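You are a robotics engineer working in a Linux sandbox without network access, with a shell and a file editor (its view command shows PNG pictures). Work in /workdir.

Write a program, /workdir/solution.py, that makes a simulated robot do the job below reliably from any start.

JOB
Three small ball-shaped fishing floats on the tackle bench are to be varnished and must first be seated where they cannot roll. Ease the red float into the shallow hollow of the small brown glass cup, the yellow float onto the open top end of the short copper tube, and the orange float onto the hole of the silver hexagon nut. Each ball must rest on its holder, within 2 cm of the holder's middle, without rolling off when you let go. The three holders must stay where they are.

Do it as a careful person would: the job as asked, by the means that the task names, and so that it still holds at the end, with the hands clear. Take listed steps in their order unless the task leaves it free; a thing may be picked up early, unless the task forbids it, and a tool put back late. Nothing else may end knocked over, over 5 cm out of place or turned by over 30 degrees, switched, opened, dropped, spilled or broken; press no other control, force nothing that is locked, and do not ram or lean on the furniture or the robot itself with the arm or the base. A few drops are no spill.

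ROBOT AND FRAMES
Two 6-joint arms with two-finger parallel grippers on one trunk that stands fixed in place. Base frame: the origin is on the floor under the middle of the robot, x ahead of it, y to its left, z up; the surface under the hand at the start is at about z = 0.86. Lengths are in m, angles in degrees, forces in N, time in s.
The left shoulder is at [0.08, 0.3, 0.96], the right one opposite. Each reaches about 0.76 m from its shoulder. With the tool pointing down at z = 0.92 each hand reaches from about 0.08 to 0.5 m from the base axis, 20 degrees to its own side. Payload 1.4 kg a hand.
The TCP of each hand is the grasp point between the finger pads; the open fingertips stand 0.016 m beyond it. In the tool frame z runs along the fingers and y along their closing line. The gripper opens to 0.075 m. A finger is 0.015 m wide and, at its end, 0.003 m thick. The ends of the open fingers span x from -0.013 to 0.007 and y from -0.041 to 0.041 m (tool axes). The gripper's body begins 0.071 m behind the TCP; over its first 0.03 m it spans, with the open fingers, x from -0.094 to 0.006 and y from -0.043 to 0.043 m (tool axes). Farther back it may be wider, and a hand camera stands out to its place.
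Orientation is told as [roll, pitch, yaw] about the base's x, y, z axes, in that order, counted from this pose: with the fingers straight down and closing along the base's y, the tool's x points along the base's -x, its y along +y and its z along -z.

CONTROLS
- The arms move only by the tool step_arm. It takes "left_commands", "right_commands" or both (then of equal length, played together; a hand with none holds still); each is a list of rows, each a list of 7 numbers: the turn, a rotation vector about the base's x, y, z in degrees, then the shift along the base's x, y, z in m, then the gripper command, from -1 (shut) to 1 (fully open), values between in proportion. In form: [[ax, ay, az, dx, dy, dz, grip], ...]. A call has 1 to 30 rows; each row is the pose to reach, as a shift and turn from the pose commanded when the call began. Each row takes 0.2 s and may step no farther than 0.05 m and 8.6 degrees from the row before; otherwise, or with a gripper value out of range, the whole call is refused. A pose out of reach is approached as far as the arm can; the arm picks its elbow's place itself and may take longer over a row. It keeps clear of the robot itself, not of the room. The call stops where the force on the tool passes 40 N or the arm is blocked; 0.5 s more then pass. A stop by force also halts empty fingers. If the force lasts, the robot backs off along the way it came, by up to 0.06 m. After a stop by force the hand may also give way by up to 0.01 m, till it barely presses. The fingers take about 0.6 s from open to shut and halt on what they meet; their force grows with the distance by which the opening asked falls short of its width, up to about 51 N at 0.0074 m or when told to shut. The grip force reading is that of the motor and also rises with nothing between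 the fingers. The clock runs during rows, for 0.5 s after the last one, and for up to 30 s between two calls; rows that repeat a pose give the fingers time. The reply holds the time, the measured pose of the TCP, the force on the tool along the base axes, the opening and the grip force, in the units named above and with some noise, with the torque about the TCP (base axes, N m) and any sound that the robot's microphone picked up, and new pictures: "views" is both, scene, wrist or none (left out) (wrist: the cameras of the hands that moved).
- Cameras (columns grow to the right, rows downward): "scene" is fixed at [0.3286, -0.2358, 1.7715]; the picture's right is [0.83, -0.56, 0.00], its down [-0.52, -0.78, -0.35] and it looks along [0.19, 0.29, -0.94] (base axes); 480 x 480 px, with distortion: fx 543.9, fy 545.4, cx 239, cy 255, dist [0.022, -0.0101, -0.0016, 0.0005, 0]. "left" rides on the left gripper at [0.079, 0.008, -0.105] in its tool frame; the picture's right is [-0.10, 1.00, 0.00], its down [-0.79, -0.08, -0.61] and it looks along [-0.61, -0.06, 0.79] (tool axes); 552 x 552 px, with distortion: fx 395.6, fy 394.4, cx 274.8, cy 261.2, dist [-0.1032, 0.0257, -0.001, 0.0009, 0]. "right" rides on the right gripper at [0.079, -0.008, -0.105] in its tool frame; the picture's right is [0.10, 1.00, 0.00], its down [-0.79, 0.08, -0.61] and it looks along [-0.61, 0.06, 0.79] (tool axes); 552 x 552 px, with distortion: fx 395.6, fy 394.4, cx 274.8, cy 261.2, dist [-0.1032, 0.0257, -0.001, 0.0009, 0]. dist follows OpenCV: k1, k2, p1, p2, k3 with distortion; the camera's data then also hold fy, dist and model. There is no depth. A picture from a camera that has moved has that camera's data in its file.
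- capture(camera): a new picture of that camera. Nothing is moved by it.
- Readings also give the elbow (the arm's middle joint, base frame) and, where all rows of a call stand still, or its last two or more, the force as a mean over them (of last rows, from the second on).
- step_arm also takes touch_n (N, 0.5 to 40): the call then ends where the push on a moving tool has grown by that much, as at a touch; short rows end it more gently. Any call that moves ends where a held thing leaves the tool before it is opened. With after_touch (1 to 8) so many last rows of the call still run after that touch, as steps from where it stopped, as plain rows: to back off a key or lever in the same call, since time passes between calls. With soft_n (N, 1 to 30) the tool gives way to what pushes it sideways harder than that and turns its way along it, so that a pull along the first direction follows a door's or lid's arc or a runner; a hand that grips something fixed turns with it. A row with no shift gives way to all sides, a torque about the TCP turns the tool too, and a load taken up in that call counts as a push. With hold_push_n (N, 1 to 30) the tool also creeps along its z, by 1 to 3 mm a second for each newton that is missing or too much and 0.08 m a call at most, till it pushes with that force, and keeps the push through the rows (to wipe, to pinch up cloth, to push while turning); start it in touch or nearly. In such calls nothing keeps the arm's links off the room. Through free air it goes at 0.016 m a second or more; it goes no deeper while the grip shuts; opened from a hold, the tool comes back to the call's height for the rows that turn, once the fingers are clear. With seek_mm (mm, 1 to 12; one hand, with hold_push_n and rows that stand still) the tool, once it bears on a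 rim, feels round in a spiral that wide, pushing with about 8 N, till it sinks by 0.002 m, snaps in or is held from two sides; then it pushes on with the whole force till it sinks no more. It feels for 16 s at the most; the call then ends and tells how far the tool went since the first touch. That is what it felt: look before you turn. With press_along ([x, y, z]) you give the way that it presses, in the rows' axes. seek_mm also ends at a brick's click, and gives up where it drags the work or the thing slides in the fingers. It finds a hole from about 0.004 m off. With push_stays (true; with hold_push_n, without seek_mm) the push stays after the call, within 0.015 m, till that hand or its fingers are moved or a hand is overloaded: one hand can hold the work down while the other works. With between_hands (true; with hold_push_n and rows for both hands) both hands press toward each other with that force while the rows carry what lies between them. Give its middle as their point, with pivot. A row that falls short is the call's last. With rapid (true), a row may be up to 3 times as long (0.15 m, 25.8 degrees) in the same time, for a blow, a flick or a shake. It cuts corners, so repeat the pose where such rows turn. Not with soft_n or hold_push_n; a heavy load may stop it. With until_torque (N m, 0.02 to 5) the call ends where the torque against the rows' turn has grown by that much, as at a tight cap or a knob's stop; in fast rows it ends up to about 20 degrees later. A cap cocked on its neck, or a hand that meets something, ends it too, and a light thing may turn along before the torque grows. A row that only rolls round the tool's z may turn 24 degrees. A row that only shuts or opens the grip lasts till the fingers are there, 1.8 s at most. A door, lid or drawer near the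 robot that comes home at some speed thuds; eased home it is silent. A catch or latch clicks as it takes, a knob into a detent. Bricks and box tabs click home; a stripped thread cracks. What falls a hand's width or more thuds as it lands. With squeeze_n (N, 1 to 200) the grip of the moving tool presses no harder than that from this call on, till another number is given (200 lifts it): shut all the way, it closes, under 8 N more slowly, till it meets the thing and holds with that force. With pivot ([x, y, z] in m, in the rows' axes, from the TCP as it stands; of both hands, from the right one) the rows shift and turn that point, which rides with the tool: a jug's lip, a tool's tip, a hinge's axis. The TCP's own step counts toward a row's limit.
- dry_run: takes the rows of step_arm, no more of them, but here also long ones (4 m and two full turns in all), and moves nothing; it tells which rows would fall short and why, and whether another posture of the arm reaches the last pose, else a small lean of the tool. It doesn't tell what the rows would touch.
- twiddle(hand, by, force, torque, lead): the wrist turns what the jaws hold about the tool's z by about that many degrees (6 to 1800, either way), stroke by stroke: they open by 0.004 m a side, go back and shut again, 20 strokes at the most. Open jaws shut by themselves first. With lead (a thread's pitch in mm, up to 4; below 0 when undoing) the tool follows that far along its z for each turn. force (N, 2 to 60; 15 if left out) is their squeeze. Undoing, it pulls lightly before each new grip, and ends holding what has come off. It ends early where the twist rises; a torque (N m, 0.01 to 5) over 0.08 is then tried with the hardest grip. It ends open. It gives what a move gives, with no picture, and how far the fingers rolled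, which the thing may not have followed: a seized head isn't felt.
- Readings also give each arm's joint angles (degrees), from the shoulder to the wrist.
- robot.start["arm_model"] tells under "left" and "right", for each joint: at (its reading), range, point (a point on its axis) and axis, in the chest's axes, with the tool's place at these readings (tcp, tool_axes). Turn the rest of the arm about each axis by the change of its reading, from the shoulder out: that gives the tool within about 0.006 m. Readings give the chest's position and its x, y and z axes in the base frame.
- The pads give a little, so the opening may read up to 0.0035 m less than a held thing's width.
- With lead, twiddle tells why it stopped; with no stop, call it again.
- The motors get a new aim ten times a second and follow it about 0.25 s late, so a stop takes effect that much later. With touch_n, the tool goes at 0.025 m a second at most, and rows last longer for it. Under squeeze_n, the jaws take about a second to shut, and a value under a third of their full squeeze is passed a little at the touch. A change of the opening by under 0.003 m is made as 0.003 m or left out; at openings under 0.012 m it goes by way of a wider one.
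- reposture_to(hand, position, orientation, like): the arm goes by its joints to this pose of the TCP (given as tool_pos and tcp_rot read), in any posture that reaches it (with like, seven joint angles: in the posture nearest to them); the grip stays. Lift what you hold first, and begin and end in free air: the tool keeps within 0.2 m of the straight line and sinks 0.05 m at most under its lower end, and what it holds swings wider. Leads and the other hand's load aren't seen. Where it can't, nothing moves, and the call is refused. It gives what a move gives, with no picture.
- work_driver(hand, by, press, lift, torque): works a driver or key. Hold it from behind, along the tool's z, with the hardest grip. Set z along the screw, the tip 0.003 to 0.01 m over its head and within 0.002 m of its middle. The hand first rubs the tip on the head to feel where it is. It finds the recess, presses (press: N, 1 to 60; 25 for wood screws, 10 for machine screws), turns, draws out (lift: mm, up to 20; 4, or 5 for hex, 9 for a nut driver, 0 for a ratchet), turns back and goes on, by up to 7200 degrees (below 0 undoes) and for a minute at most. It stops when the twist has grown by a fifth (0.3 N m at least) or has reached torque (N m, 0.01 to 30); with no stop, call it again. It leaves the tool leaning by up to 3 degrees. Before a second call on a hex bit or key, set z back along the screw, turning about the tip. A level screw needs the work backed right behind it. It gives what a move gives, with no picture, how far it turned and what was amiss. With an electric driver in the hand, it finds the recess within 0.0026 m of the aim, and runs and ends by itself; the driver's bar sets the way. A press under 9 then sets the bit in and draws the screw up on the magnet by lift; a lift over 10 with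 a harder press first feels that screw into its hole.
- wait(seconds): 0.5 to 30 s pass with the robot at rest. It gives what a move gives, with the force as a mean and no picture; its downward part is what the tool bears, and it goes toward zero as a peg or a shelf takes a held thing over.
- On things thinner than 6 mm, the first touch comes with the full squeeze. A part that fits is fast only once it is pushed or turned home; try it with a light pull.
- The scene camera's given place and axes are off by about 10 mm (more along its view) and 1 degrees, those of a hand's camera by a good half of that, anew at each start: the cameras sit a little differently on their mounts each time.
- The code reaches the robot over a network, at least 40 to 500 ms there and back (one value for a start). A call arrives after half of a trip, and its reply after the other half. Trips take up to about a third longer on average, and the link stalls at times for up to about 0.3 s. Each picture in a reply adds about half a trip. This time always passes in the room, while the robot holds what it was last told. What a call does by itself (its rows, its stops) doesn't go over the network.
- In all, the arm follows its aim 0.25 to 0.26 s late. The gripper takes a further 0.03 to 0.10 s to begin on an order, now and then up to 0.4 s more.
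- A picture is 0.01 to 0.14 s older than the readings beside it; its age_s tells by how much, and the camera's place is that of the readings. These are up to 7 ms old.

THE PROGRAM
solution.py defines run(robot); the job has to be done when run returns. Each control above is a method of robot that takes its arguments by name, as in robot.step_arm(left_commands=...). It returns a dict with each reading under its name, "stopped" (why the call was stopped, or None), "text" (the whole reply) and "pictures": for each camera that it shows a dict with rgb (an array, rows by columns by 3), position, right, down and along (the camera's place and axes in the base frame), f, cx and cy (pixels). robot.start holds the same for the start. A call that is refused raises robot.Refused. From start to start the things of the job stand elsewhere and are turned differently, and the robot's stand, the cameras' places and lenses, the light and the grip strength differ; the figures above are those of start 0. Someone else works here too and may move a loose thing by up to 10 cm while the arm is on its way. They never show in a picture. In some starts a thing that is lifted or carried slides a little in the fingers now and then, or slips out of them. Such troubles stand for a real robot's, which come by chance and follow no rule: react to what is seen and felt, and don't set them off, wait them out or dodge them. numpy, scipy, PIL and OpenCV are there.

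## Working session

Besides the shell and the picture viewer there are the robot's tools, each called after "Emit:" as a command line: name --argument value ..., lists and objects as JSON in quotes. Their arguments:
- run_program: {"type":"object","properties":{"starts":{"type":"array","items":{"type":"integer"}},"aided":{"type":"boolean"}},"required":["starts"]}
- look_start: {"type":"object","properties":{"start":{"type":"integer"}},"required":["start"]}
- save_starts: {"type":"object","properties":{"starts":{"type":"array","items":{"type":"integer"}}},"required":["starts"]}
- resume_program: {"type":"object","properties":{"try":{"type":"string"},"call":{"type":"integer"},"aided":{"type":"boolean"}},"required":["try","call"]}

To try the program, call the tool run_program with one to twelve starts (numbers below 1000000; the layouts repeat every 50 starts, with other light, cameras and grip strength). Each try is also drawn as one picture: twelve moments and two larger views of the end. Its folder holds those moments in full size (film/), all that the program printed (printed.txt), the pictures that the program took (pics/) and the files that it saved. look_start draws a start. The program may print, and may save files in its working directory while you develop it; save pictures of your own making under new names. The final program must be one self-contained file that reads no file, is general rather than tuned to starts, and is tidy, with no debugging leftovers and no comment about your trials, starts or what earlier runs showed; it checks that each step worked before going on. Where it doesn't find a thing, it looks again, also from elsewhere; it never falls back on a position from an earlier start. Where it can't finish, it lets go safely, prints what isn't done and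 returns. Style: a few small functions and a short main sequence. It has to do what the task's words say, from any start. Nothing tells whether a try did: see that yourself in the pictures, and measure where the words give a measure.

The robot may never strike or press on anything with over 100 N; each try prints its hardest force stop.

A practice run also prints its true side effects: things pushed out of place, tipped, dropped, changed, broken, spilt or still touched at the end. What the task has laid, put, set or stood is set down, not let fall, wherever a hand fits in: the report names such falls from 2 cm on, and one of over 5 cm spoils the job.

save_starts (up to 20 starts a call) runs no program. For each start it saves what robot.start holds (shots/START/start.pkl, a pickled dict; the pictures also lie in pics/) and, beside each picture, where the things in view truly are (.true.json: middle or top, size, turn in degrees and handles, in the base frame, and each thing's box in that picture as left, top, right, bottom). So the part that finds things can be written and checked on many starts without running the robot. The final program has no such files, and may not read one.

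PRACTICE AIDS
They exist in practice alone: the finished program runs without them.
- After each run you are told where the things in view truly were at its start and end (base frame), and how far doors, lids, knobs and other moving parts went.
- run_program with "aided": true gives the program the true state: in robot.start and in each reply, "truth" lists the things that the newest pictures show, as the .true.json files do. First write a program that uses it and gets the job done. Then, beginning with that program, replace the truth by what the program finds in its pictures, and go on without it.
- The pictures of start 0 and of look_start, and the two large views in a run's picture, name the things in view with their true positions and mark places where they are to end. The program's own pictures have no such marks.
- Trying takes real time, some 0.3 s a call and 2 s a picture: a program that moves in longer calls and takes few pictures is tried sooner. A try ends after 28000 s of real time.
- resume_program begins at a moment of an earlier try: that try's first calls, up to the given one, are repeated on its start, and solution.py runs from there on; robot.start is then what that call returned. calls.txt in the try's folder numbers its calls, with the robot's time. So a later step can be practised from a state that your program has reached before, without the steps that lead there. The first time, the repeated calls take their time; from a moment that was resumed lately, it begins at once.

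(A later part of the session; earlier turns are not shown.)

Emit:
run_program --starts '[20,21,22,23,24,25,26,27,28,29]'

```text
start 20: the program ran to its end; ended at 161 s after 65 calls; force stops 0; side effects: none; picture: runs/022_start20/film.png
truly, at the start (base frame, m): bobber middle [0.482, 0.054, 0.876], turned 161.0 degrees; copper coupler middle [0.45, 0.254, 0.877], turned 8.0 degrees; bobber middle [0.4, 0.009, 0.876], turned -93.0 degrees; caster cup middle [0.54, 0.017, 0.866], turned -69.0 degrees; bobber middle [0.354, -0.237, 0.876], turned -76.0 degrees; hex nut middle [0.545, -0.241, 0.865], turned 43.0 degrees; reel cloth middle [0.42, -0.36, 0.86], its own corners [[0.513, -0.457, 0.86], [0.506, -0.257, 0.86], [0.327, -0.263, 0.86], [0.334, -0.463, 0.86]], 100% lying open; paint brush middle [0.38, 0.27, 0.868], turned 90.0 degrees; sanding block middle [0.42, 0.49, 0.875], turned 90.0 degrees; varnish tin middle [0.63, -0.27, 0.895], turned 0.0 degrees; right top tackle chest drawer middle [0.564, -0.109, 0.703], slid to 0.0 (shut 0.0, open 0.385); middle top tackle chest drawer middle [0.565, 0.305, 0.702], slid to 0.0 (shut 0.0, open 0.385); spooler crank middle [0.62, 0.366, 0.977], turned to 0.0 degrees (shut 0.0, open 360.0); reel spool middle [0.42, 0.64, 0.878], turned -90.0 degrees; battery pack middle [0.77, -0.19, 0.905], turned 0.0 degrees; dock lamp middle [0.771, -0.341, 1.0], turned -90.0 degrees
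truly, at the end (base frame, m): bobber middle [0.45, 0.255, 0.91], turned -170.0 degrees; copper coupler middle [0.45, 0.254, 0.877], turned 8.0 degrees; bobber middle [0.539, 0.016, 0.888], turned -81.0 degrees; caster cup middle [0.54, 0.017, 0.866], turned -69.0 degrees; bobber middle [0.546, -0.24, 0.886], turned -80.0 degrees; sanding block middle [0.42, 0.49, 0.875], turned 90.0 degrees; reel cloth middle [0.42, -0.36, 0.86], its own corners [[0.513, -0.457, 0.86], [0.506, -0.257, 0.86], [0.327, -0.263, 0.86], [0.334, -0.463, 0.86]], 100% lying open; paint brush middle [0.38, 0.27, 0.868], turned 90.0 degrees; reel spool middle [0.42, 0.64, 0.878], turned -90.0 degrees; spooler crank middle [0.62, 0.366, 0.977], turned to 0.0 degrees (shut 0.0, open 360.0); dock sign middle [0.42, -0.73, 0.88], turned -90.0 degrees; reel spool middle [0.42, 0.73, 0.878], turned -90.0 degrees; varnish tin middle [0.63, -0.27, 0.895], turned 0.0 degrees; aerator switch middle [0.66, -0.625, 0.891], turned to -0.0 degrees (shut 0.0, open 50.0)
truly, parts that move: right top tackle chest drawer slides from 0 (shut) to 385 (open) mm: 0 at the start, 0 to 0 on the way, 0 at the end; middle top tackle chest drawer slides from 0 (shut) to 385 (open) mm: 0 at the start, 0 to 0 on the way, 0 at the end; spooler crank turns from 0 (shut) to 360 (open) degrees: 0 at the start, 0 to 0 on the way, 0 at the end; aerator switch turns from 0 (shut) to 50 (open) degrees: -0 at the start, -0 to -0 on the way, -0 at the end; charger switch turns from 0 (shut) to 50 (open) degrees: -0 at the start, -0 to -0 on the way, -0 at the end; right second tackle chest drawer slides from 0 (shut) to 385 (open) mm: 0 at the start, 0 to 0 on the way, 0 at the end; dock lamp switch turns from 0 (shut) to 50 (open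) degrees: -0 at the start, -0 to -0 on the way, -0 at the end
The red float rests on the cup.
The yellow float rests on the tube.
The orange float rests on the nut.

start 21: the program ran to its end; ended at 173 s after 69 calls; force stops 0; side effects: none; picture: runs/022_start21/film.png
truly, at the start (base frame, m): bobber middle [0.458, -0.011, 0.876], turned 142.0 degrees; copper coupler middle [0.684, 0.139, 0.877], turned -127.0 degrees; bobber middle [0.587, -0.1, 0.876], turned -81.0 degrees; caster cup middle [0.591, -0.037, 0.866], turned -100.0 degrees; bobber middle [0.464, -0.186, 0.876], turned -91.0 degrees; hex nut middle [0.612, -0.157, 0.865], turned 72.0 degrees; paint brush middle [0.518, 0.23, 0.868], turned 90.0 degrees; reel cloth middle [0.52, -0.36, 0.86], its own corners [[0.613, -0.457, 0.86], [0.606, -0.257, 0.86], [0.427, -0.263, 0.86], [0.434, -0.463, 0.86]], 100% lying open; sanding block middle [0.558, 0.45, 0.875], turned 90.0 degrees; middle top tackle chest drawer middle [0.665, 0.305, 0.702], slid to 0.0 (shut 0.0, open 0.385); spooler crank middle [0.72, 0.366, 0.977], turned to 0.0 degrees (shut 0.0, open 360.0); reel spool middle [0.52, 0.64, 0.878], turned -90.0 degrees; varnish tin middle [0.768, -0.31, 0.895], turned 0.0 degrees; right top tackle chest drawer middle [0.664, -0.109, 0.703], slid to 0.0 (shut 0.0, open 0.385); reel spool middle [0.52, 0.73, 0.878], turned -90.0 degrees
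truly, at the end (base frame, m): bobber middle [0.684, 0.138, 0.91], turned 160.0 degrees; copper coupler middle [0.684, 0.139, 0.877], turned -127.0 degrees; bobber middle [0.593, -0.037, 0.888], turned -105.0 degrees; caster cup middle [0.591, -0.037, 0.866], turned -100.0 degrees; bobber middle [0.613, -0.156, 0.886], turned -92.0 degrees; reel cloth middle [0.52, -0.36, 0.86], its own corners [[0.613, -0.457, 0.86], [0.606, -0.257, 0.86], [0.427, -0.263, 0.86], [0.434, -0.463, 0.86]], 100% lying open; sanding block middle [0.558, 0.45, 0.875], turned 90.0 degrees; paint brush middle [0.518, 0.23, 0.868], turned 90.0 degrees; reel spool middle [0.52, 0.64, 0.878], turned -90.0 degrees; dock sign middle [0.52, -0.73, 0.88], turned -90.0 degrees; reel spool middle [0.52, 0.73, 0.878], turned -90.0 degrees; spooler crank middle [0.72, 0.366, 0.977], turned to 0.0 degrees (shut 0.0, open 360.0)
truly, parts that move: middle top tackle chest drawer slides from 0 (shut) to 385 (open) mm: 0 at the start, 0 to 0 on the way, 0 at the end; spooler crank turns from 0 (shut) to 360 (open) degrees: 0 at the start, 0 to 0 on the way, 0 at the end; right top tackle chest drawer slides from 0 (shut) to 385 (open) mm: 0 at the start, 0 to 0 on the way, 0 at the end; charger switch turns from 0 (shut) to 50 (open) degrees: -0 at the start, -0 to -0 on the way, -0 at the end; right second tackle chest drawer slides from 0 (shut) to 385 (open) mm: 0 at the start, 0 to 0 on the way, 0 at the end; dock lamp switch turns from 0 (shut) to 50 (open) degrees: -0 at the start, -0 to -0 on the way, -0 at the end
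The red float rests on the cup.
The yellow float rests on the tube.
The orange float rests on the nut.

start 22: the program ran to its end; ended at 168 s after 67 calls; force stops 0; side effects: none; picture: runs/022_start22/film.png
truly, at the start (base frame, m): bobber middle [0.537, 0.109, 0.876], turned 134.0 degrees; copper coupler middle [0.505, 0.288, 0.877], turned -106.0 degrees; bobber middle [0.431, -0.013, 0.876], turned 114.0 degrees; caster cup middle [0.645, 0.147, 0.866], turned -153.0 degrees; bobber middle [0.474, -0.135, 0.876], turned -144.0 degrees; hex nut middle [0.723, -0.032, 0.865], turned -145.0 degrees; paint brush middle [0.43, 0.346, 0.868], turned 90.0 degrees; reel cloth middle [0.47, -0.31, 0.86], its own corners [[0.563, -0.407, 0.86], [0.556, -0.207, 0.86], [0.377, -0.213, 0.86], [0.384, -0.413, 0.86]], 100% lying open; sanding block middle [0.47, 0.566, 0.875], turned 90.0 degrees; middle top tackle chest drawer middle [0.615, 0.355, 0.702], slid to 0.0 (shut 0.0, open 0.385); varnish tin middle [0.68, -0.194, 0.895], turned 0.0 degrees; spooler crank middle [0.67, 0.416, 0.977], turned to 0.0 degrees (shut 0.0, open 360.0); right top tackle chest drawer middle [0.614, -0.059, 0.703], slid to 0.0 (shut 0.0, open 0.385); reel spool middle [0.47, 0.69, 0.878], turned -90.0 degrees; charger switch middle [0.75, 0.06, 0.879], turned to -0.0 degrees (shut 0.0, open 50.0); middle second tackle chest drawer middle [0.615, 0.355, 0.517], slid to 0.0 (shut 0.0, open 0.385)
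truly, at the end (base frame, m): bobber middle [0.506, 0.289, 0.91], turned 155.0 degrees; copper coupler middle [0.505, 0.288, 0.877], turned -105.0 degrees; bobber middle [0.645, 0.148, 0.888], turned 141.0 degrees; caster cup middle [0.645, 0.147, 0.866], turned -153.0 degrees; bobber middle [0.723, -0.031, 0.886], turned -150.0 degrees; hex nut middle [0.723, -0.032, 0.865], turned -145.0 degrees; paint brush middle [0.43, 0.346, 0.868], turned 90.0 degrees; reel cloth middle [0.47, -0.31, 0.86], its own corners [[0.563, -0.407, 0.86], [0.556, -0.207, 0.86], [0.377, -0.213, 0.86], [0.384, -0.413, 0.86]], 100% lying open; sanding block middle [0.47, 0.566, 0.875], turned 90.0 degrees; dock sign middle [0.47, -0.68, 0.88], turned -90.0 degrees; reel spool middle [0.47, 0.69, 0.878], turned -90.0 degrees; spooler crank middle [0.67, 0.416, 0.977], turned to 0.0 degrees (shut 0.0, open 360.0); reel spool middle [0.47, 0.78, 0.878], turned -90.0 degrees
truly, parts that move: middle top tackle chest drawer slides from 0 (shut) to 385 (open) mm: 0 at the start, 0 to 0 on the way, 0 at the end; spooler crank turns from 0 (shut) to 360 (open) degrees: 0 at the start, 0 to 0 on the way, 0 at the end; right top tackle chest drawer slides from 0 (shut) to 385 (open) mm: 0 at the start, 0 to 0 on the way, 0 at the end; charger switch turns from 0 (shut) to 50 (open) degrees: -0 at the start, -0 to -0 on the way, -0 at the end; middle second tackle chest drawer slides from 0 (shut) to 385 (open) mm: 0 at the start, 0 to 0 on the way, 0 at the end; aerator switch turns from 0 (shut) to 50 (open) degrees: -0 at the start, -0 to -0 on the way, -0 at the end; right second tackle chest drawer slides from 0 (shut) to 385 (open) mm: 0 at the start, 0 to 0 on the way, 0 at the end; dock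 lamp switch turns from 0 (shut) to 50 (open) degrees: -0 at the start, -0 to -0 on the way, -0 at the end
The red float rests on the cup.
The yellow float rests on the tube.
The orange float rests on the nut.

start 23: the program ran to its end; ended at 165 s after 69 calls; force stops 0; side effects: none; picture: runs/022_start23/film.png
truly, at the start (base frame, m): bobber middle [0.422, 0.083, 0.876], turned 112.0 degrees; copper coupler middle [0.665, 0.26, 0.877], turned -68.0 degrees; bobber middle [0.527, 0.021, 0.876], turned -100.0 degrees; caster cup middle [0.709, 0.008, 0.866], turned -70.0 degrees; bobber middle [0.474, -0.208, 0.876], turned 90.0 degrees; hex nut middle [0.7, -0.155, 0.865], turned 135.0 degrees; reel cloth middle [0.47, -0.36, 0.86], its own corners [[0.563, -0.457, 0.86], [0.556, -0.257, 0.86], [0.377, -0.263, 0.86], [0.384, -0.463, 0.86]], 100% lying open; paint brush middle [0.381, 0.23, 0.868], turned 90.0 degrees; sanding block middle [0.421, 0.45, 0.875], turned 90.0 degrees; varnish tin middle [0.631, -0.31, 0.895], turned 0.0 degrees; right top tackle chest drawer middle [0.614, -0.109, 0.703], slid to 0.0 (shut 0.0, open 0.385); middle top tackle chest drawer middle [0.615, 0.305, 0.702], slid to 0.0 (shut 0.0, open 0.385); dock lamp switch middle [0.746, -0.41, 0.938], turned to -0.0 degrees (shut 0.0, open 50.0); reel spool middle [0.47, 0.64, 0.878], turned -90.0 degrees; spooler crank middle [0.67, 0.366, 0.977], turned to 0.0 degrees (shut 0.0, open 360.0); dock lamp middle [0.772, -0.381, 1.0], turned -90.0 degrees
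truly, at the end (base frame, m): bobber middle [0.664, 0.262, 0.91], turned 129.0 degrees; copper coupler middle [0.666, 0.26, 0.877], turned -68.0 degrees; bobber middle [0.713, 0.007, 0.888], turned -67.0 degrees; caster cup middle [0.709, 0.008, 0.866], turned -70.0 degrees; bobber middle [0.702, -0.154, 0.886], turned 106.0 degrees; sanding block middle [0.421, 0.45, 0.875], turned 90.0 degrees; reel cloth middle [0.47, -0.36, 0.86], its own corners [[0.563, -0.457, 0.86], [0.556, -0.257, 0.86], [0.377, -0.263, 0.86], [0.384, -0.463, 0.86]], 100% lying open; paint brush middle [0.381, 0.23, 0.868], turned 90.0 degrees; reel spool middle [0.47, 0.64, 0.878], turned -90.0 degrees; reel spool middle [0.47, 0.73, 0.878], turned -90.0 degrees; dock sign middle [0.47, -0.73, 0.88], turned -90.0 degrees; varnish tin middle [0.631, -0.31, 0.895], turned 0.0 degrees; spooler crank middle [0.67, 0.366, 0.977], turned to 0.0 degrees (shut 0.0, open 360.0)
truly, parts that move: right top tackle chest drawer slides from 0 (shut) to 385 (open) mm: 0 at the start, 0 to 0 on the way, 0 at the end; middle top tackle chest drawer slides from 0 (shut) to 385 (open) mm: 0 at the start, 0 to 0 on the way, 0 at the end; dock lamp switch turns from 0 (shut) to 50 (open) degrees: -0 at the start, -0 to -0 on the way, -0 at the end; spooler crank turns from 0 (shut) to 360 (open) degrees: 0 at the start, 0 to 0 on the way, 0 at the end; charger switch turns from 0 (shut) to 50 (open) degrees: -0 at the start, -0 to -0 on the way, -0 at the end; right second tackle chest drawer slides from 0 (shut) to 385 (open) mm: 0 at the start, 0 to 0 on the way, 0 at the end
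The red float rests on the cup.
The yellow float rests on the tube.
The orange float rests on the nut.

start 24: the program ran to its end; ended at 174 s after 69 calls; force stops 0; side effects: none; picture: runs/022_start24/film.png
truly, at the start (base frame, m): bobber middle [0.465, -0.061, 0.876], turned -91.0 degrees; copper coupler middle [0.426, 0.083, 0.877], turned 74.0 degrees; bobber middle [0.473, -0.148, 0.876], turned -25.0 degrees; caster cup middle [0.639, 0.048, 0.866], turned -40.0 degrees; bobber middle [0.454, -0.207, 0.876], turned 9.0 degrees; hex nut middle [0.644, -0.199, 0.865], turned 165.0 degrees; reel cloth middle [0.42, -0.36, 0.86], its own corners [[0.513, -0.457, 0.86], [0.506, -0.257, 0.86], [0.327, -0.263, 0.86], [0.334, -0.463, 0.86]], 100% lying open; paint brush middle [0.345, 0.23, 0.868], turned 90.0 degrees; sanding block middle [0.385, 0.45, 0.875], turned 90.0 degrees; varnish tin middle [0.595, -0.31, 0.895], turned 0.0 degrees; spooler crank middle [0.62, 0.366, 0.977], turned to 0.0 degrees (shut 0.0, open 360.0); dock lamp middle [0.736, -0.381, 1.0], turned -90.0 degrees; battery pack middle [0.77, -0.19, 0.905], turned 0.0 degrees; middle second tackle chest drawer middle [0.565, 0.305, 0.517], slid to 0.0 (shut 0.0, open 0.385); charger switch middle [0.7, 0.01, 0.879], turned to -0.0 degrees (shut 0.0, open 50.0); battery pack middle [0.82, 0.33, 0.905], turned 0.0 degrees
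truly, at the end (base frame, m): bobber middle [0.427, 0.083, 0.91], turned -76.0 degrees; copper coupler middle [0.426, 0.083, 0.877], turned 74.0 degrees; bobber middle [0.644, 0.046, 0.888], turned 10.0 degrees; caster cup middle [0.639, 0.048, 0.866], turned -40.0 degrees; bobber middle [0.646, -0.2, 0.886], turned -35.0 degrees; hex nut middle [0.644, -0.199, 0.865], turned 165.0 degrees; sanding block middle [0.385, 0.45, 0.875], turned 90.0 degrees; reel cloth middle [0.42, -0.36, 0.86], its own corners [[0.513, -0.457, 0.86], [0.506, -0.257, 0.86], [0.327, -0.263, 0.86], [0.334, -0.463, 0.86]], 100% lying open; paint brush middle [0.345, 0.23, 0.868], turned 90.0 degrees; spooler crank middle [0.62, 0.366, 0.977], turned to 0.0 degrees (shut 0.0, open 360.0); dock sign middle [0.42, -0.73, 0.88], turned -90.0 degrees; varnish tin middle [0.595, -0.31, 0.895], turned 0.0 degrees; dock lamp switch middle [0.71, -0.41, 0.938], turned to -0.0 degrees (shut 0.0, open 50.0); aerator switch middle [0.66, -0.625, 0.891], turned to -0.0 degrees (shut 0.0, open 50.0)
truly, parts that move: spooler crank turns from 0 (shut) to 360 (open) degrees: 0 at the start, 0 to 0 on the way, 0 at the end; middle second tackle chest drawer slides from 0 (shut) to 385 (open) mm: 0 at the start, 0 to 0 on the way, 0 at the end; charger switch turns from 0 (shut) to 50 (open) degrees: -0 at the start, -0 to -0 on the way, -0 at the end; middle top tackle chest drawer slides from 0 (shut) to 385 (open) mm: 0 at the start, 0 to 0 on the way, 0 at the end; aerator switch turns from 0 (shut) to 50 (open) degrees: -0 at the start, -0 to -0 on the way, -0 at the end; right top tackle chest drawer slides from 0 (shut) to 385 (open) mm: 0 at the start, 0 to 0 on the way, 0 at the end; dock lamp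 switch turns from 0 (shut) to 50 (open) degrees: -0 at the start, -0 to -0 on the way, -0 at the end; right second tackle chest drawer slides from 0 (shut) to 385 (open) mm: 0 at the start, 0 to 0 on the way, 0 at the end
The red float rests on the cup.
The yellow float rests on the tube.
The orange float rests on the nut.

start 25: the program ran to its end; ended at 167 s after 69 calls; force stops 0; side effects: none; picture: runs/022_start25/film.png
truly, at the start (base frame, m): bobber middle [0.408, 0.054, 0.876], turned -97.0 degrees; copper coupler middle [0.567, 0.194, 0.877], turned -91.0 degrees; bobber middle [0.477, -0.115, 0.876], turned -114.0 degrees; caster cup middle [0.55, -0.044, 0.866], turned -31.0 degrees; bobber middle [0.47, -0.2, 0.876], turned 12.0 degrees; hex nut middle [0.583, -0.153, 0.865], turned 158.0 degrees; reel cloth middle [0.42, -0.36, 0.86], its own corners [[0.513, -0.457, 0.86], [0.506, -0.257, 0.86], [0.327, -0.263, 0.86], [0.334, -0.463, 0.86]], 100% lying open; paint brush middle [0.414, 0.23, 0.868], turned 90.0 degrees; sanding block middle [0.454, 0.45, 0.875], turned 90.0 degrees; varnish tin middle [0.664, -0.31, 0.895], turned 0.0 degrees; right top tackle chest drawer middle [0.564, -0.109, 0.703], slid to 0.0 (shut 0.0, open 0.385); middle top tackle chest drawer middle [0.565, 0.305, 0.702], slid to 0.0 (shut 0.0, open 0.385); spooler crank middle [0.62, 0.366, 0.977], turned to 0.0 degrees (shut 0.0, open 360.0); battery pack middle [0.77, -0.19, 0.905], turned 0.0 degrees; dock lamp switch middle [0.779, -0.41, 0.938], turned to -0.0 degrees (shut 0.0, open 50.0); dock lamp middle [0.805, -0.381, 1.0], turned -90.0 degrees
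truly, at the end (base frame, m): bobber middle [0.568, 0.194, 0.91], turned -73.0 degrees; copper coupler middle [0.567, 0.194, 0.877], turned -91.0 degrees; bobber middle [0.549, -0.044, 0.888], turned -104.0 degrees; caster cup middle [0.55, -0.044, 0.866], turned -31.0 degrees; bobber middle [0.586, -0.152, 0.886], turned 13.0 degrees; hex nut middle [0.583, -0.153, 0.865], turned 158.0 degrees; reel cloth middle [0.42, -0.36, 0.86], its own corners [[0.513, -0.457, 0.86], [0.506, -0.257, 0.86], [0.327, -0.263, 0.86], [0.334, -0.463, 0.86]], 100% lying open; sanding block middle [0.454, 0.45, 0.875], turned 90.0 degrees; paint brush middle [0.414, 0.23, 0.868], turned 90.0 degrees; spooler crank middle [0.62, 0.366, 0.977], turned to 0.0 degrees (shut 0.0, open 360.0); dock sign middle [0.42, -0.73, 0.88], turned -90.0 degrees; varnish tin middle [0.664, -0.31, 0.895], turned 0.0 degrees
truly, parts that move: right top tackle chest drawer slides from 0 (shut) to 385 (open) mm: 0 at the start, 0 to 0 on the way, 0 at the end; middle top tackle chest drawer slides from 0 (shut) to 385 (open) mm: 0 at the start, 0 to 0 on the way, 0 at the end; spooler crank turns from 0 (shut) to 360 (open) degrees: 0 at the start, 0 to 0 on the way, 0 at the end; dock lamp switch turns from 0 (shut) to 50 (open) degrees: -0 at the start, -0 to -0 on the way, -0 at the end; charger switch turns from 0 (shut) to 50 (open) degrees: -0 at the start, -0 to -0 on the way, -0 at the end; aerator switch turns from 0 (shut) to 50 (open) degrees: -0 at the start, -0 to -0 on the way, -0 at the end; right second tackle chest drawer slides from 0 (shut) to 385 (open) mm: 0 at the start, 0 to 0 on the way, 0 at the end
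The red float rests on the cup.
The yellow float rests on the tube.
The orange float rests on the nut.

start 26: the program ran to its end; ended at 209 s after 80 calls; force stops 0; side effects: none; picture: runs/022_start26/film.png
truly, at the start (base frame, m): bobber middle [0.505, 0.141, 0.876], turned -133.0 degrees; copper coupler middle [0.65, 0.231, 0.877], turned 75.0 degrees; bobber middle [0.412, -0.033, 0.876], turned -27.0 degrees; caster cup middle [0.7, -0.054, 0.866], turned -51.0 degrees; bobber middle [0.415, -0.121, 0.876], turned 70.0 degrees; hex nut middle [0.557, -0.066, 0.865], turned 74.0 degrees; reel cloth middle [0.42, -0.31, 0.86], its own corners [[0.513, -0.407, 0.86], [0.506, -0.207, 0.86], [0.327, -0.213, 0.86], [0.334, -0.413, 0.86]], 100% lying open; paint brush middle [0.419, 0.28, 0.868], turned 90.0 degrees; sanding block middle [0.459, 0.5, 0.875], turned 90.0 degrees; varnish tin middle [0.669, -0.26, 0.895], turned 0.0 degrees; middle top tackle chest drawer middle [0.565, 0.355, 0.702], slid to 0.0 (shut 0.0, open 0.385); spooler crank middle [0.62, 0.416, 0.977], turned to 0.0 degrees (shut 0.0, open 360.0); right top tackle chest drawer middle [0.564, -0.059, 0.703], slid to 0.0 (shut 0.0, open 0.385); dock sign middle [0.42, -0.68, 0.88], turned -90.0 degrees; dock lamp switch middle [0.784, -0.36, 0.938], turned to -0.0 degrees (shut 0.0, open 50.0); battery pack middle [0.77, -0.14, 0.905], turned 0.0 degrees
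truly, at the end (base frame, m): bobber middle [0.656, 0.229, 0.91], turned -122.0 degrees; copper coupler middle [0.65, 0.231, 0.877], turned 75.0 degrees; bobber middle [0.698, -0.054, 0.888], turned -10.0 degrees; caster cup middle [0.7, -0.054, 0.866], turned -51.0 degrees; bobber middle [0.554, -0.067, 0.885], turned -170.0 degrees; hex nut middle [0.557, -0.066, 0.865], turned 74.0 degrees; reel cloth middle [0.42, -0.31, 0.86], its own corners [[0.513, -0.407, 0.86], [0.506, -0.207, 0.86], [0.327, -0.213, 0.86], [0.334, -0.413, 0.86]], 100% lying open; sanding block middle [0.459, 0.5, 0.875], turned 90.0 degrees; paint brush middle [0.419, 0.28, 0.868], turned 90.0 degrees; dock sign middle [0.42, -0.68, 0.88], turned -90.0 degrees; spooler crank middle [0.62, 0.416, 0.977], turned to 0.0 degrees (shut 0.0, open 360.0); aerator switch middle [0.66, -0.575, 0.891], turned to -0.0 degrees (shut 0.0, open 50.0); varnish tin middle [0.669, -0.26, 0.895], turned 0.0 degrees
truly, parts that move: middle top tackle chest drawer slides from 0 (shut) to 385 (open) mm: 0 at the start, 0 to 0 on the way, 0 at the end; spooler crank turns from 0 (shut) to 360 (open) degrees: 0 at the start, 0 to 0 on the way, 0 at the end; right top tackle chest drawer slides from 0 (shut) to 385 (open) mm: 0 at the start, 0 to 0 on the way, 0 at the end; dock lamp switch turns from 0 (shut) to 50 (open) degrees: -0 at the start, -0 to -0 on the way, -0 at the end; aerator switch turns from 0 (shut) to 50 (open) degrees: -0 at the start, -0 to -0 on the way, -0 at the end; charger switch turns from 0 (shut) to 50 (open) degrees: -0 at the start, -0 to -0 on the way, -0 at the end; right second tackle chest drawer slides from 0 (shut) to 385 (open) mm: 0 at the start, 0 to 0 on the way, 0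 at the end
Setback: the orange float slipped out of the fingers
The red float rests on the cup.
The yellow float rests on the tube.
The orange float rests on the nut.

start 27: the program ran to its end; ended at 175 s after 71 calls; force stops 0; side effects: none; picture: runs/022_start27/film.png
truly, at the start (base frame, m): bobber middle [0.458, 0.07, 0.876], turned -80.0 degrees; copper coupler middle [0.637, 0.255, 0.877], turned -160.0 degrees; bobber middle [0.547, -0.015, 0.876], turned 144.0 degrees; caster cup middle [0.682, 0.156, 0.866], turned 82.0 degrees; bobber middle [0.459, -0.164, 0.876], turned -24.0 degrees; hex nut middle [0.65, -0.16, 0.865], turned -116.0 degrees; reel cloth middle [0.47, -0.31, 0.86], its own corners [[0.563, -0.407, 0.86], [0.556, -0.207, 0.86], [0.377, -0.213, 0.86], [0.384, -0.413, 0.86]], 100% lying open; paint brush middle [0.491, 0.28, 0.868], turned 90.0 degrees; sanding block middle [0.531, 0.5, 0.875], turned 90.0 degrees; middle top tackle chest drawer middle [0.615, 0.355, 0.702], slid to 0.0 (shut 0.0, open 0.385); spooler crank middle [0.67, 0.416, 0.977], turned to 0.0 degrees (shut 0.0, open 360.0); varnish tin middle [0.741, -0.26, 0.895], turned 0.0 degrees; right top tackle chest drawer middle [0.614, -0.059, 0.703], slid to 0.0 (shut 0.0, open 0.385); charger switch middle [0.75, 0.06, 0.879], turned to -0.0 degrees (shut 0.0, open 50.0); middle second tackle chest drawer middle [0.615, 0.355, 0.517], slid to 0.0 (shut 0.0, open 0.385)
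truly, at the end (base frame, m): bobber middle [0.637, 0.255, 0.91], turned -54.0 degrees; copper coupler middle [0.637, 0.255, 0.877], turned -160.0 degrees; bobber middle [0.688, 0.153, 0.888], turned 147.0 degrees; caster cup middle [0.682, 0.156, 0.866], turned 82.0 degrees; bobber middle [0.655, -0.16, 0.886], turned -23.0 degrees; hex nut middle [0.65, -0.16, 0.865], turned -116.0 degrees; reel cloth middle [0.47, -0.31, 0.86], its own corners [[0.563, -0.407, 0.86], [0.556, -0.207, 0.86], [0.377, -0.213, 0.86], [0.384, -0.413, 0.86]], 100% lying open; paint brush middle [0.491, 0.28, 0.868], turned 90.0 degrees; sanding block middle [0.531, 0.5, 0.875], turned 90.0 degrees; dock sign middle [0.47, -0.68, 0.88], turned -90.0 degrees; spooler crank middle [0.67, 0.416, 0.977], turned to 0.0 degrees (shut 0.0, open 360.0)
truly, parts that move: middle top tackle chest drawer slides from 0 (shut) to 385 (open) mm: 0 at the start, 0 to 0 on the way, 0 at the end; spooler crank turns from 0 (shut) to 360 (open) degrees: 0 at the start, 0 to 0 on the way, 0 at the end; right top tackle chest drawer slides from 0 (shut) to 385 (open) mm: 0 at the start, 0 to 0 on the way, 0 at the end; charger switch turns from 0 (shut) to 50 (open) degrees: -0 at the start, -0 to -0 on the way, -0 at the end; middle second tackle chest drawer slides from 0 (shut) to 385 (open) mm: 0 at the start, 0 to 0 on the way, 0 at the end; right second tackle chest drawer slides from 0 (shut) to 385 (open) mm: 0 at the start, 0 to 0 on the way, 0 at the end; dock lamp switch turns from 0 (shut) to 50 (open) degrees: -0 at the start, -0 to -0 on the way, -0 at the end
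The red float rests on the cup.
The yellow float rests on the tube.
The orange float rests on the nut.

start 28: the program ran to its end; ended at 203 s after 70 calls; force stops 0; side effects: none; picture: runs/022_start28/film.png
truly, at the start (base frame, m): bobber middle [0.459, -0.004, 0.876], turned -102.0 degrees; copper coupler middle [0.582, 0.22, 0.877], turned -128.0 degrees; bobber middle [0.515, 0.008, 0.876], turned -177.0 degrees; caster cup middle [0.682, 0.016, 0.866], turned -125.0 degrees; bobber middle [0.439, -0.263, 0.876], turned 96.0 degrees; hex nut middle [0.546, -0.262, 0.865], turned -95.0 degrees; paint brush middle [0.493, 0.18, 0.868], turned 90.0 degrees; sanding block middle [0.533, 0.4, 0.875], turned 90.0 degrees; reel cloth middle [0.47, -0.41, 0.86], its own corners [[0.563, -0.507, 0.86], [0.556, -0.307, 0.86], [0.377, -0.313, 0.86], [0.384, -0.513, 0.86]], 100% lying open; spooler crank middle [0.67, 0.316, 0.977], turned to 0.0 degrees (shut 0.0, open 360.0); middle top tackle chest drawer middle [0.615, 0.255, 0.702], slid to 0.0 (shut 0.0, open 0.385); reel spool middle [0.47, 0.59, 0.878], turned -90.0 degrees; right top tackle chest drawer middle [0.614, -0.159, 0.703], slid to 0.0 (shut 0.0, open 0.385); middle second tackle chest drawer middle [0.615, 0.255, 0.517], slid to 0.0 (shut 0.0, open 0.385); varnish tin middle [0.743, -0.36, 0.895], turned 0.0 degrees
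truly, at the end (base frame, m): bobber middle [0.584, 0.22, 0.91], turned -75.0 degrees; copper coupler middle [0.582, 0.22, 0.877], turned -128.0 degrees; bobber middle [0.68, 0.016, 0.888], turned -131.0 degrees; caster cup middle [0.682, 0.016, 0.866], turned -125.0 degrees; bobber middle [0.547, -0.262, 0.886], turned 94.0 degrees; hex nut middle [0.546, -0.262, 0.865], turned -95.0 degrees; reel cloth middle [0.47, -0.41, 0.86], its own corners [[0.563, -0.507, 0.86], [0.556, -0.307, 0.86], [0.377, -0.313, 0.86], [0.384, -0.513, 0.86]], 100% lying open; reel spool middle [0.47, 0.59, 0.878], turned -90.0 degrees; sanding block middle [0.533, 0.4, 0.875], turned 90.0 degrees; paint brush middle [0.493, 0.18, 0.868], turned 90.0 degrees; spooler crank middle [0.67, 0.316, 0.977], turned to 0.0 degrees (shut 0.0, open 360.0); dock sign middle [0.47, -0.78, 0.88], turned -90.0 degrees
truly, parts that move: spooler crank turns from 0 (shut) to 360 (open) degrees: 0 at the start, 0 to 0 on the way, 0 at the end; middle top tackle chest drawer slides from 0 (shut) to 385 (open) mm: 0 at the start, 0 to 0 on the way, 0 at the end; right top tackle chest drawer slides from 0 (shut) to 385 (open) mm: 0 at the start, 0 to 0 on the way, 0 at the end; middle second tackle chest drawer slides from 0 (shut) to 385 (open) mm: 0 at the start, 0 to 0 on the way, 0 at the end; charger switch turns from 0 (shut) to 50 (open) degrees: -0 at the start, -0 to -0 on the way, -0 at the end; right second tackle chest drawer slides from 0 (shut) to 385 (open) mm: 0 at the start, 0 to 0 on the way, 0 at the end; dock lamp switch turns from 0 (shut) to 50 (open) degrees: -0 at the start, -0 to -0 on the way, -0 at the end
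The red float rests on the cup.
The yellow float rests on the tube.
The orange float rests on the nut.

start 29: the program ran to its end; ended at 187 s after 65 calls; force stops 0; side effects: none; picture: runs/022_start29/film.png
truly, at the start (base frame, m): bobber middle [0.324, 0.078, 0.876], turned 169.0 degrees; copper coupler middle [0.455, 0.273, 0.877], turned 34.0 degrees; bobber middle [0.514, 0.008, 0.876], turned 166.0 degrees; caster cup middle [0.493, 0.086, 0.866], turned -115.0 degrees; bobber middle [0.355, -0.227, 0.876], turned -33.0 degrees; hex nut middle [0.574, -0.154, 0.865], turned -44.0 degrees; reel cloth middle [0.42, -0.36, 0.86], its own corners [[0.513, -0.457, 0.86], [0.506, -0.257, 0.86], [0.327, -0.263, 0.86], [0.334, -0.463, 0.86]], 100% lying open; paint brush middle [0.341, 0.23, 0.868], turned 90.0 degrees; sanding block middle [0.381, 0.45, 0.875], turned 90.0 degrees; varnish tin middle [0.591, -0.31, 0.895], turned 0.0 degrees; middle top tackle chest drawer middle [0.565, 0.305, 0.702], slid to 0.0 (shut 0.0, open 0.385); spooler crank middle [0.62, 0.366, 0.977], turned to 0.0 degrees (shut 0.0, open 360.0); right top tackle chest drawer middle [0.564, -0.109, 0.703], slid to 0.0 (shut 0.0, open 0.385); dock lamp middle [0.732, -0.381, 1.0], turned -90.0 degrees; battery pack middle [0.77, -0.19, 0.905], turned 0.0 degrees; middle second tackle chest drawer middle [0.565, 0.305, 0.517], slid to 0.0 (shut 0.0, open 0.385)
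truly, at the end (base frame, m): bobber middle [0.453, 0.273, 0.91], turned -155.0 degrees; copper coupler middle [0.455, 0.273, 0.877], turned 34.0 degrees; bobber middle [0.494, 0.086, 0.888], turned 173.0 degrees; caster cup middle [0.493, 0.086, 0.866], turned -115.0 degrees; bobber middle [0.575, -0.153, 0.886], turned -30.0 degrees; hex nut middle [0.574, -0.154, 0.865], turned -44.0 degrees; sanding block middle [0.381, 0.45, 0.875], turned 90.0 degrees; reel cloth middle [0.42, -0.36, 0.86], its own corners [[0.513, -0.457, 0.86], [0.506, -0.257, 0.86], [0.327, -0.263, 0.86], [0.334, -0.463, 0.86]], 100% lying open; paint brush middle [0.341, 0.23, 0.868], turned 90.0 degrees; spooler crank middle [0.62, 0.366, 0.977], turned to 0.0 degrees (shut 0.0, open 360.0); varnish tin middle [0.591, -0.31, 0.895], turned 0.0 degrees; dock sign middle [0.42, -0.73, 0.88], turned -90.0 degrees; middle top tackle chest drawer middle [0.565, 0.305, 0.702], slid to 0.0 (shut 0.0, open 0.385); aerator switch middle [0.66, -0.625, 0.891], turned to -0.0 degrees (shut 0.0, open 50.0); dock lamp middle [0.732, -0.381, 1.0], turned -90.0 degrees
truly, parts that move: middle top tackle chest drawer slides from 0 (shut) to 385 (open) mm: 0 at the start, 0 to 0 on the way, 0 at the end; spooler crank turns from 0 (shut) to 360 (open) degrees: 0 at the start, 0 to 0 on the way, 0 at the end; right top tackle chest drawer slides from 0 (shut) to 385 (open) mm: 0 at the start, 0 to 0 on the way, 0 at the end; middle second tackle chest drawer slides from 0 (shut) to 385 (open) mm: 0 at the start, 0 to 0 on the way, 0 at the end; charger switch turns from 0 (shut) to 50 (open) degrees: -0 at the start, -0 to -0 on the way, -0 at the end; aerator switch turns from 0 (shut) to 50 (open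) degrees: -0 at the start, -0 to -0 on the way, -0 at the end; right second tackle chest drawer slides from 0 (shut) to 385 (open) mm: 0 at the start, 0 to 0 on the way, 0 at the end; dock lamp switch turns from 0 (shut) to 50 (open) degrees: -0 at the start, -0 to -0 on the way, -0 at the end
The red float rests on the cup.
The yellow float rests on the tube.
The orange float rests on the nut.
```

```bash
cd /workdir && ls runs/022_start20 runs/022_start20/pics | head -20; cat > dev/ends.py <<'E'
import sys,glob,cv2,numpy as np
ims=[]
for d in sorted(glob.glob(f'/workdir/runs/{sys.argv[1]}')):
    f=sorted(glob.glob(d+'/pics/*scene*.png')+glob.glob(d+'/pics/*scene*.jpg'))[-1]
    im=cv2.imread(f); cv2.putText(im,d.split('_')[-1],(5,25),0,0.8,(255,255,255),2); ims.append(im)
while len(ims)%4: ims.append(ims[0]*0)
cv2.imwrite('/workdir/dev/v.png',np.vstack([np.hstack(ims[k:k+4]) for k in range(0,len(ims),4)]))
E
python dev/ends.py '022_*' && echo done
```

```text
runs/022_start20:
calls.txt
film
film.png
pics
printed.txt
solution.py

runs/022_start20/pics:
000_left.json
000_left.png
000_right.json
000_right.png
000_scene.json
000_scene.png
001_left.json
001_left.png
002_left.json
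002_left.png
003_right.json
done
```

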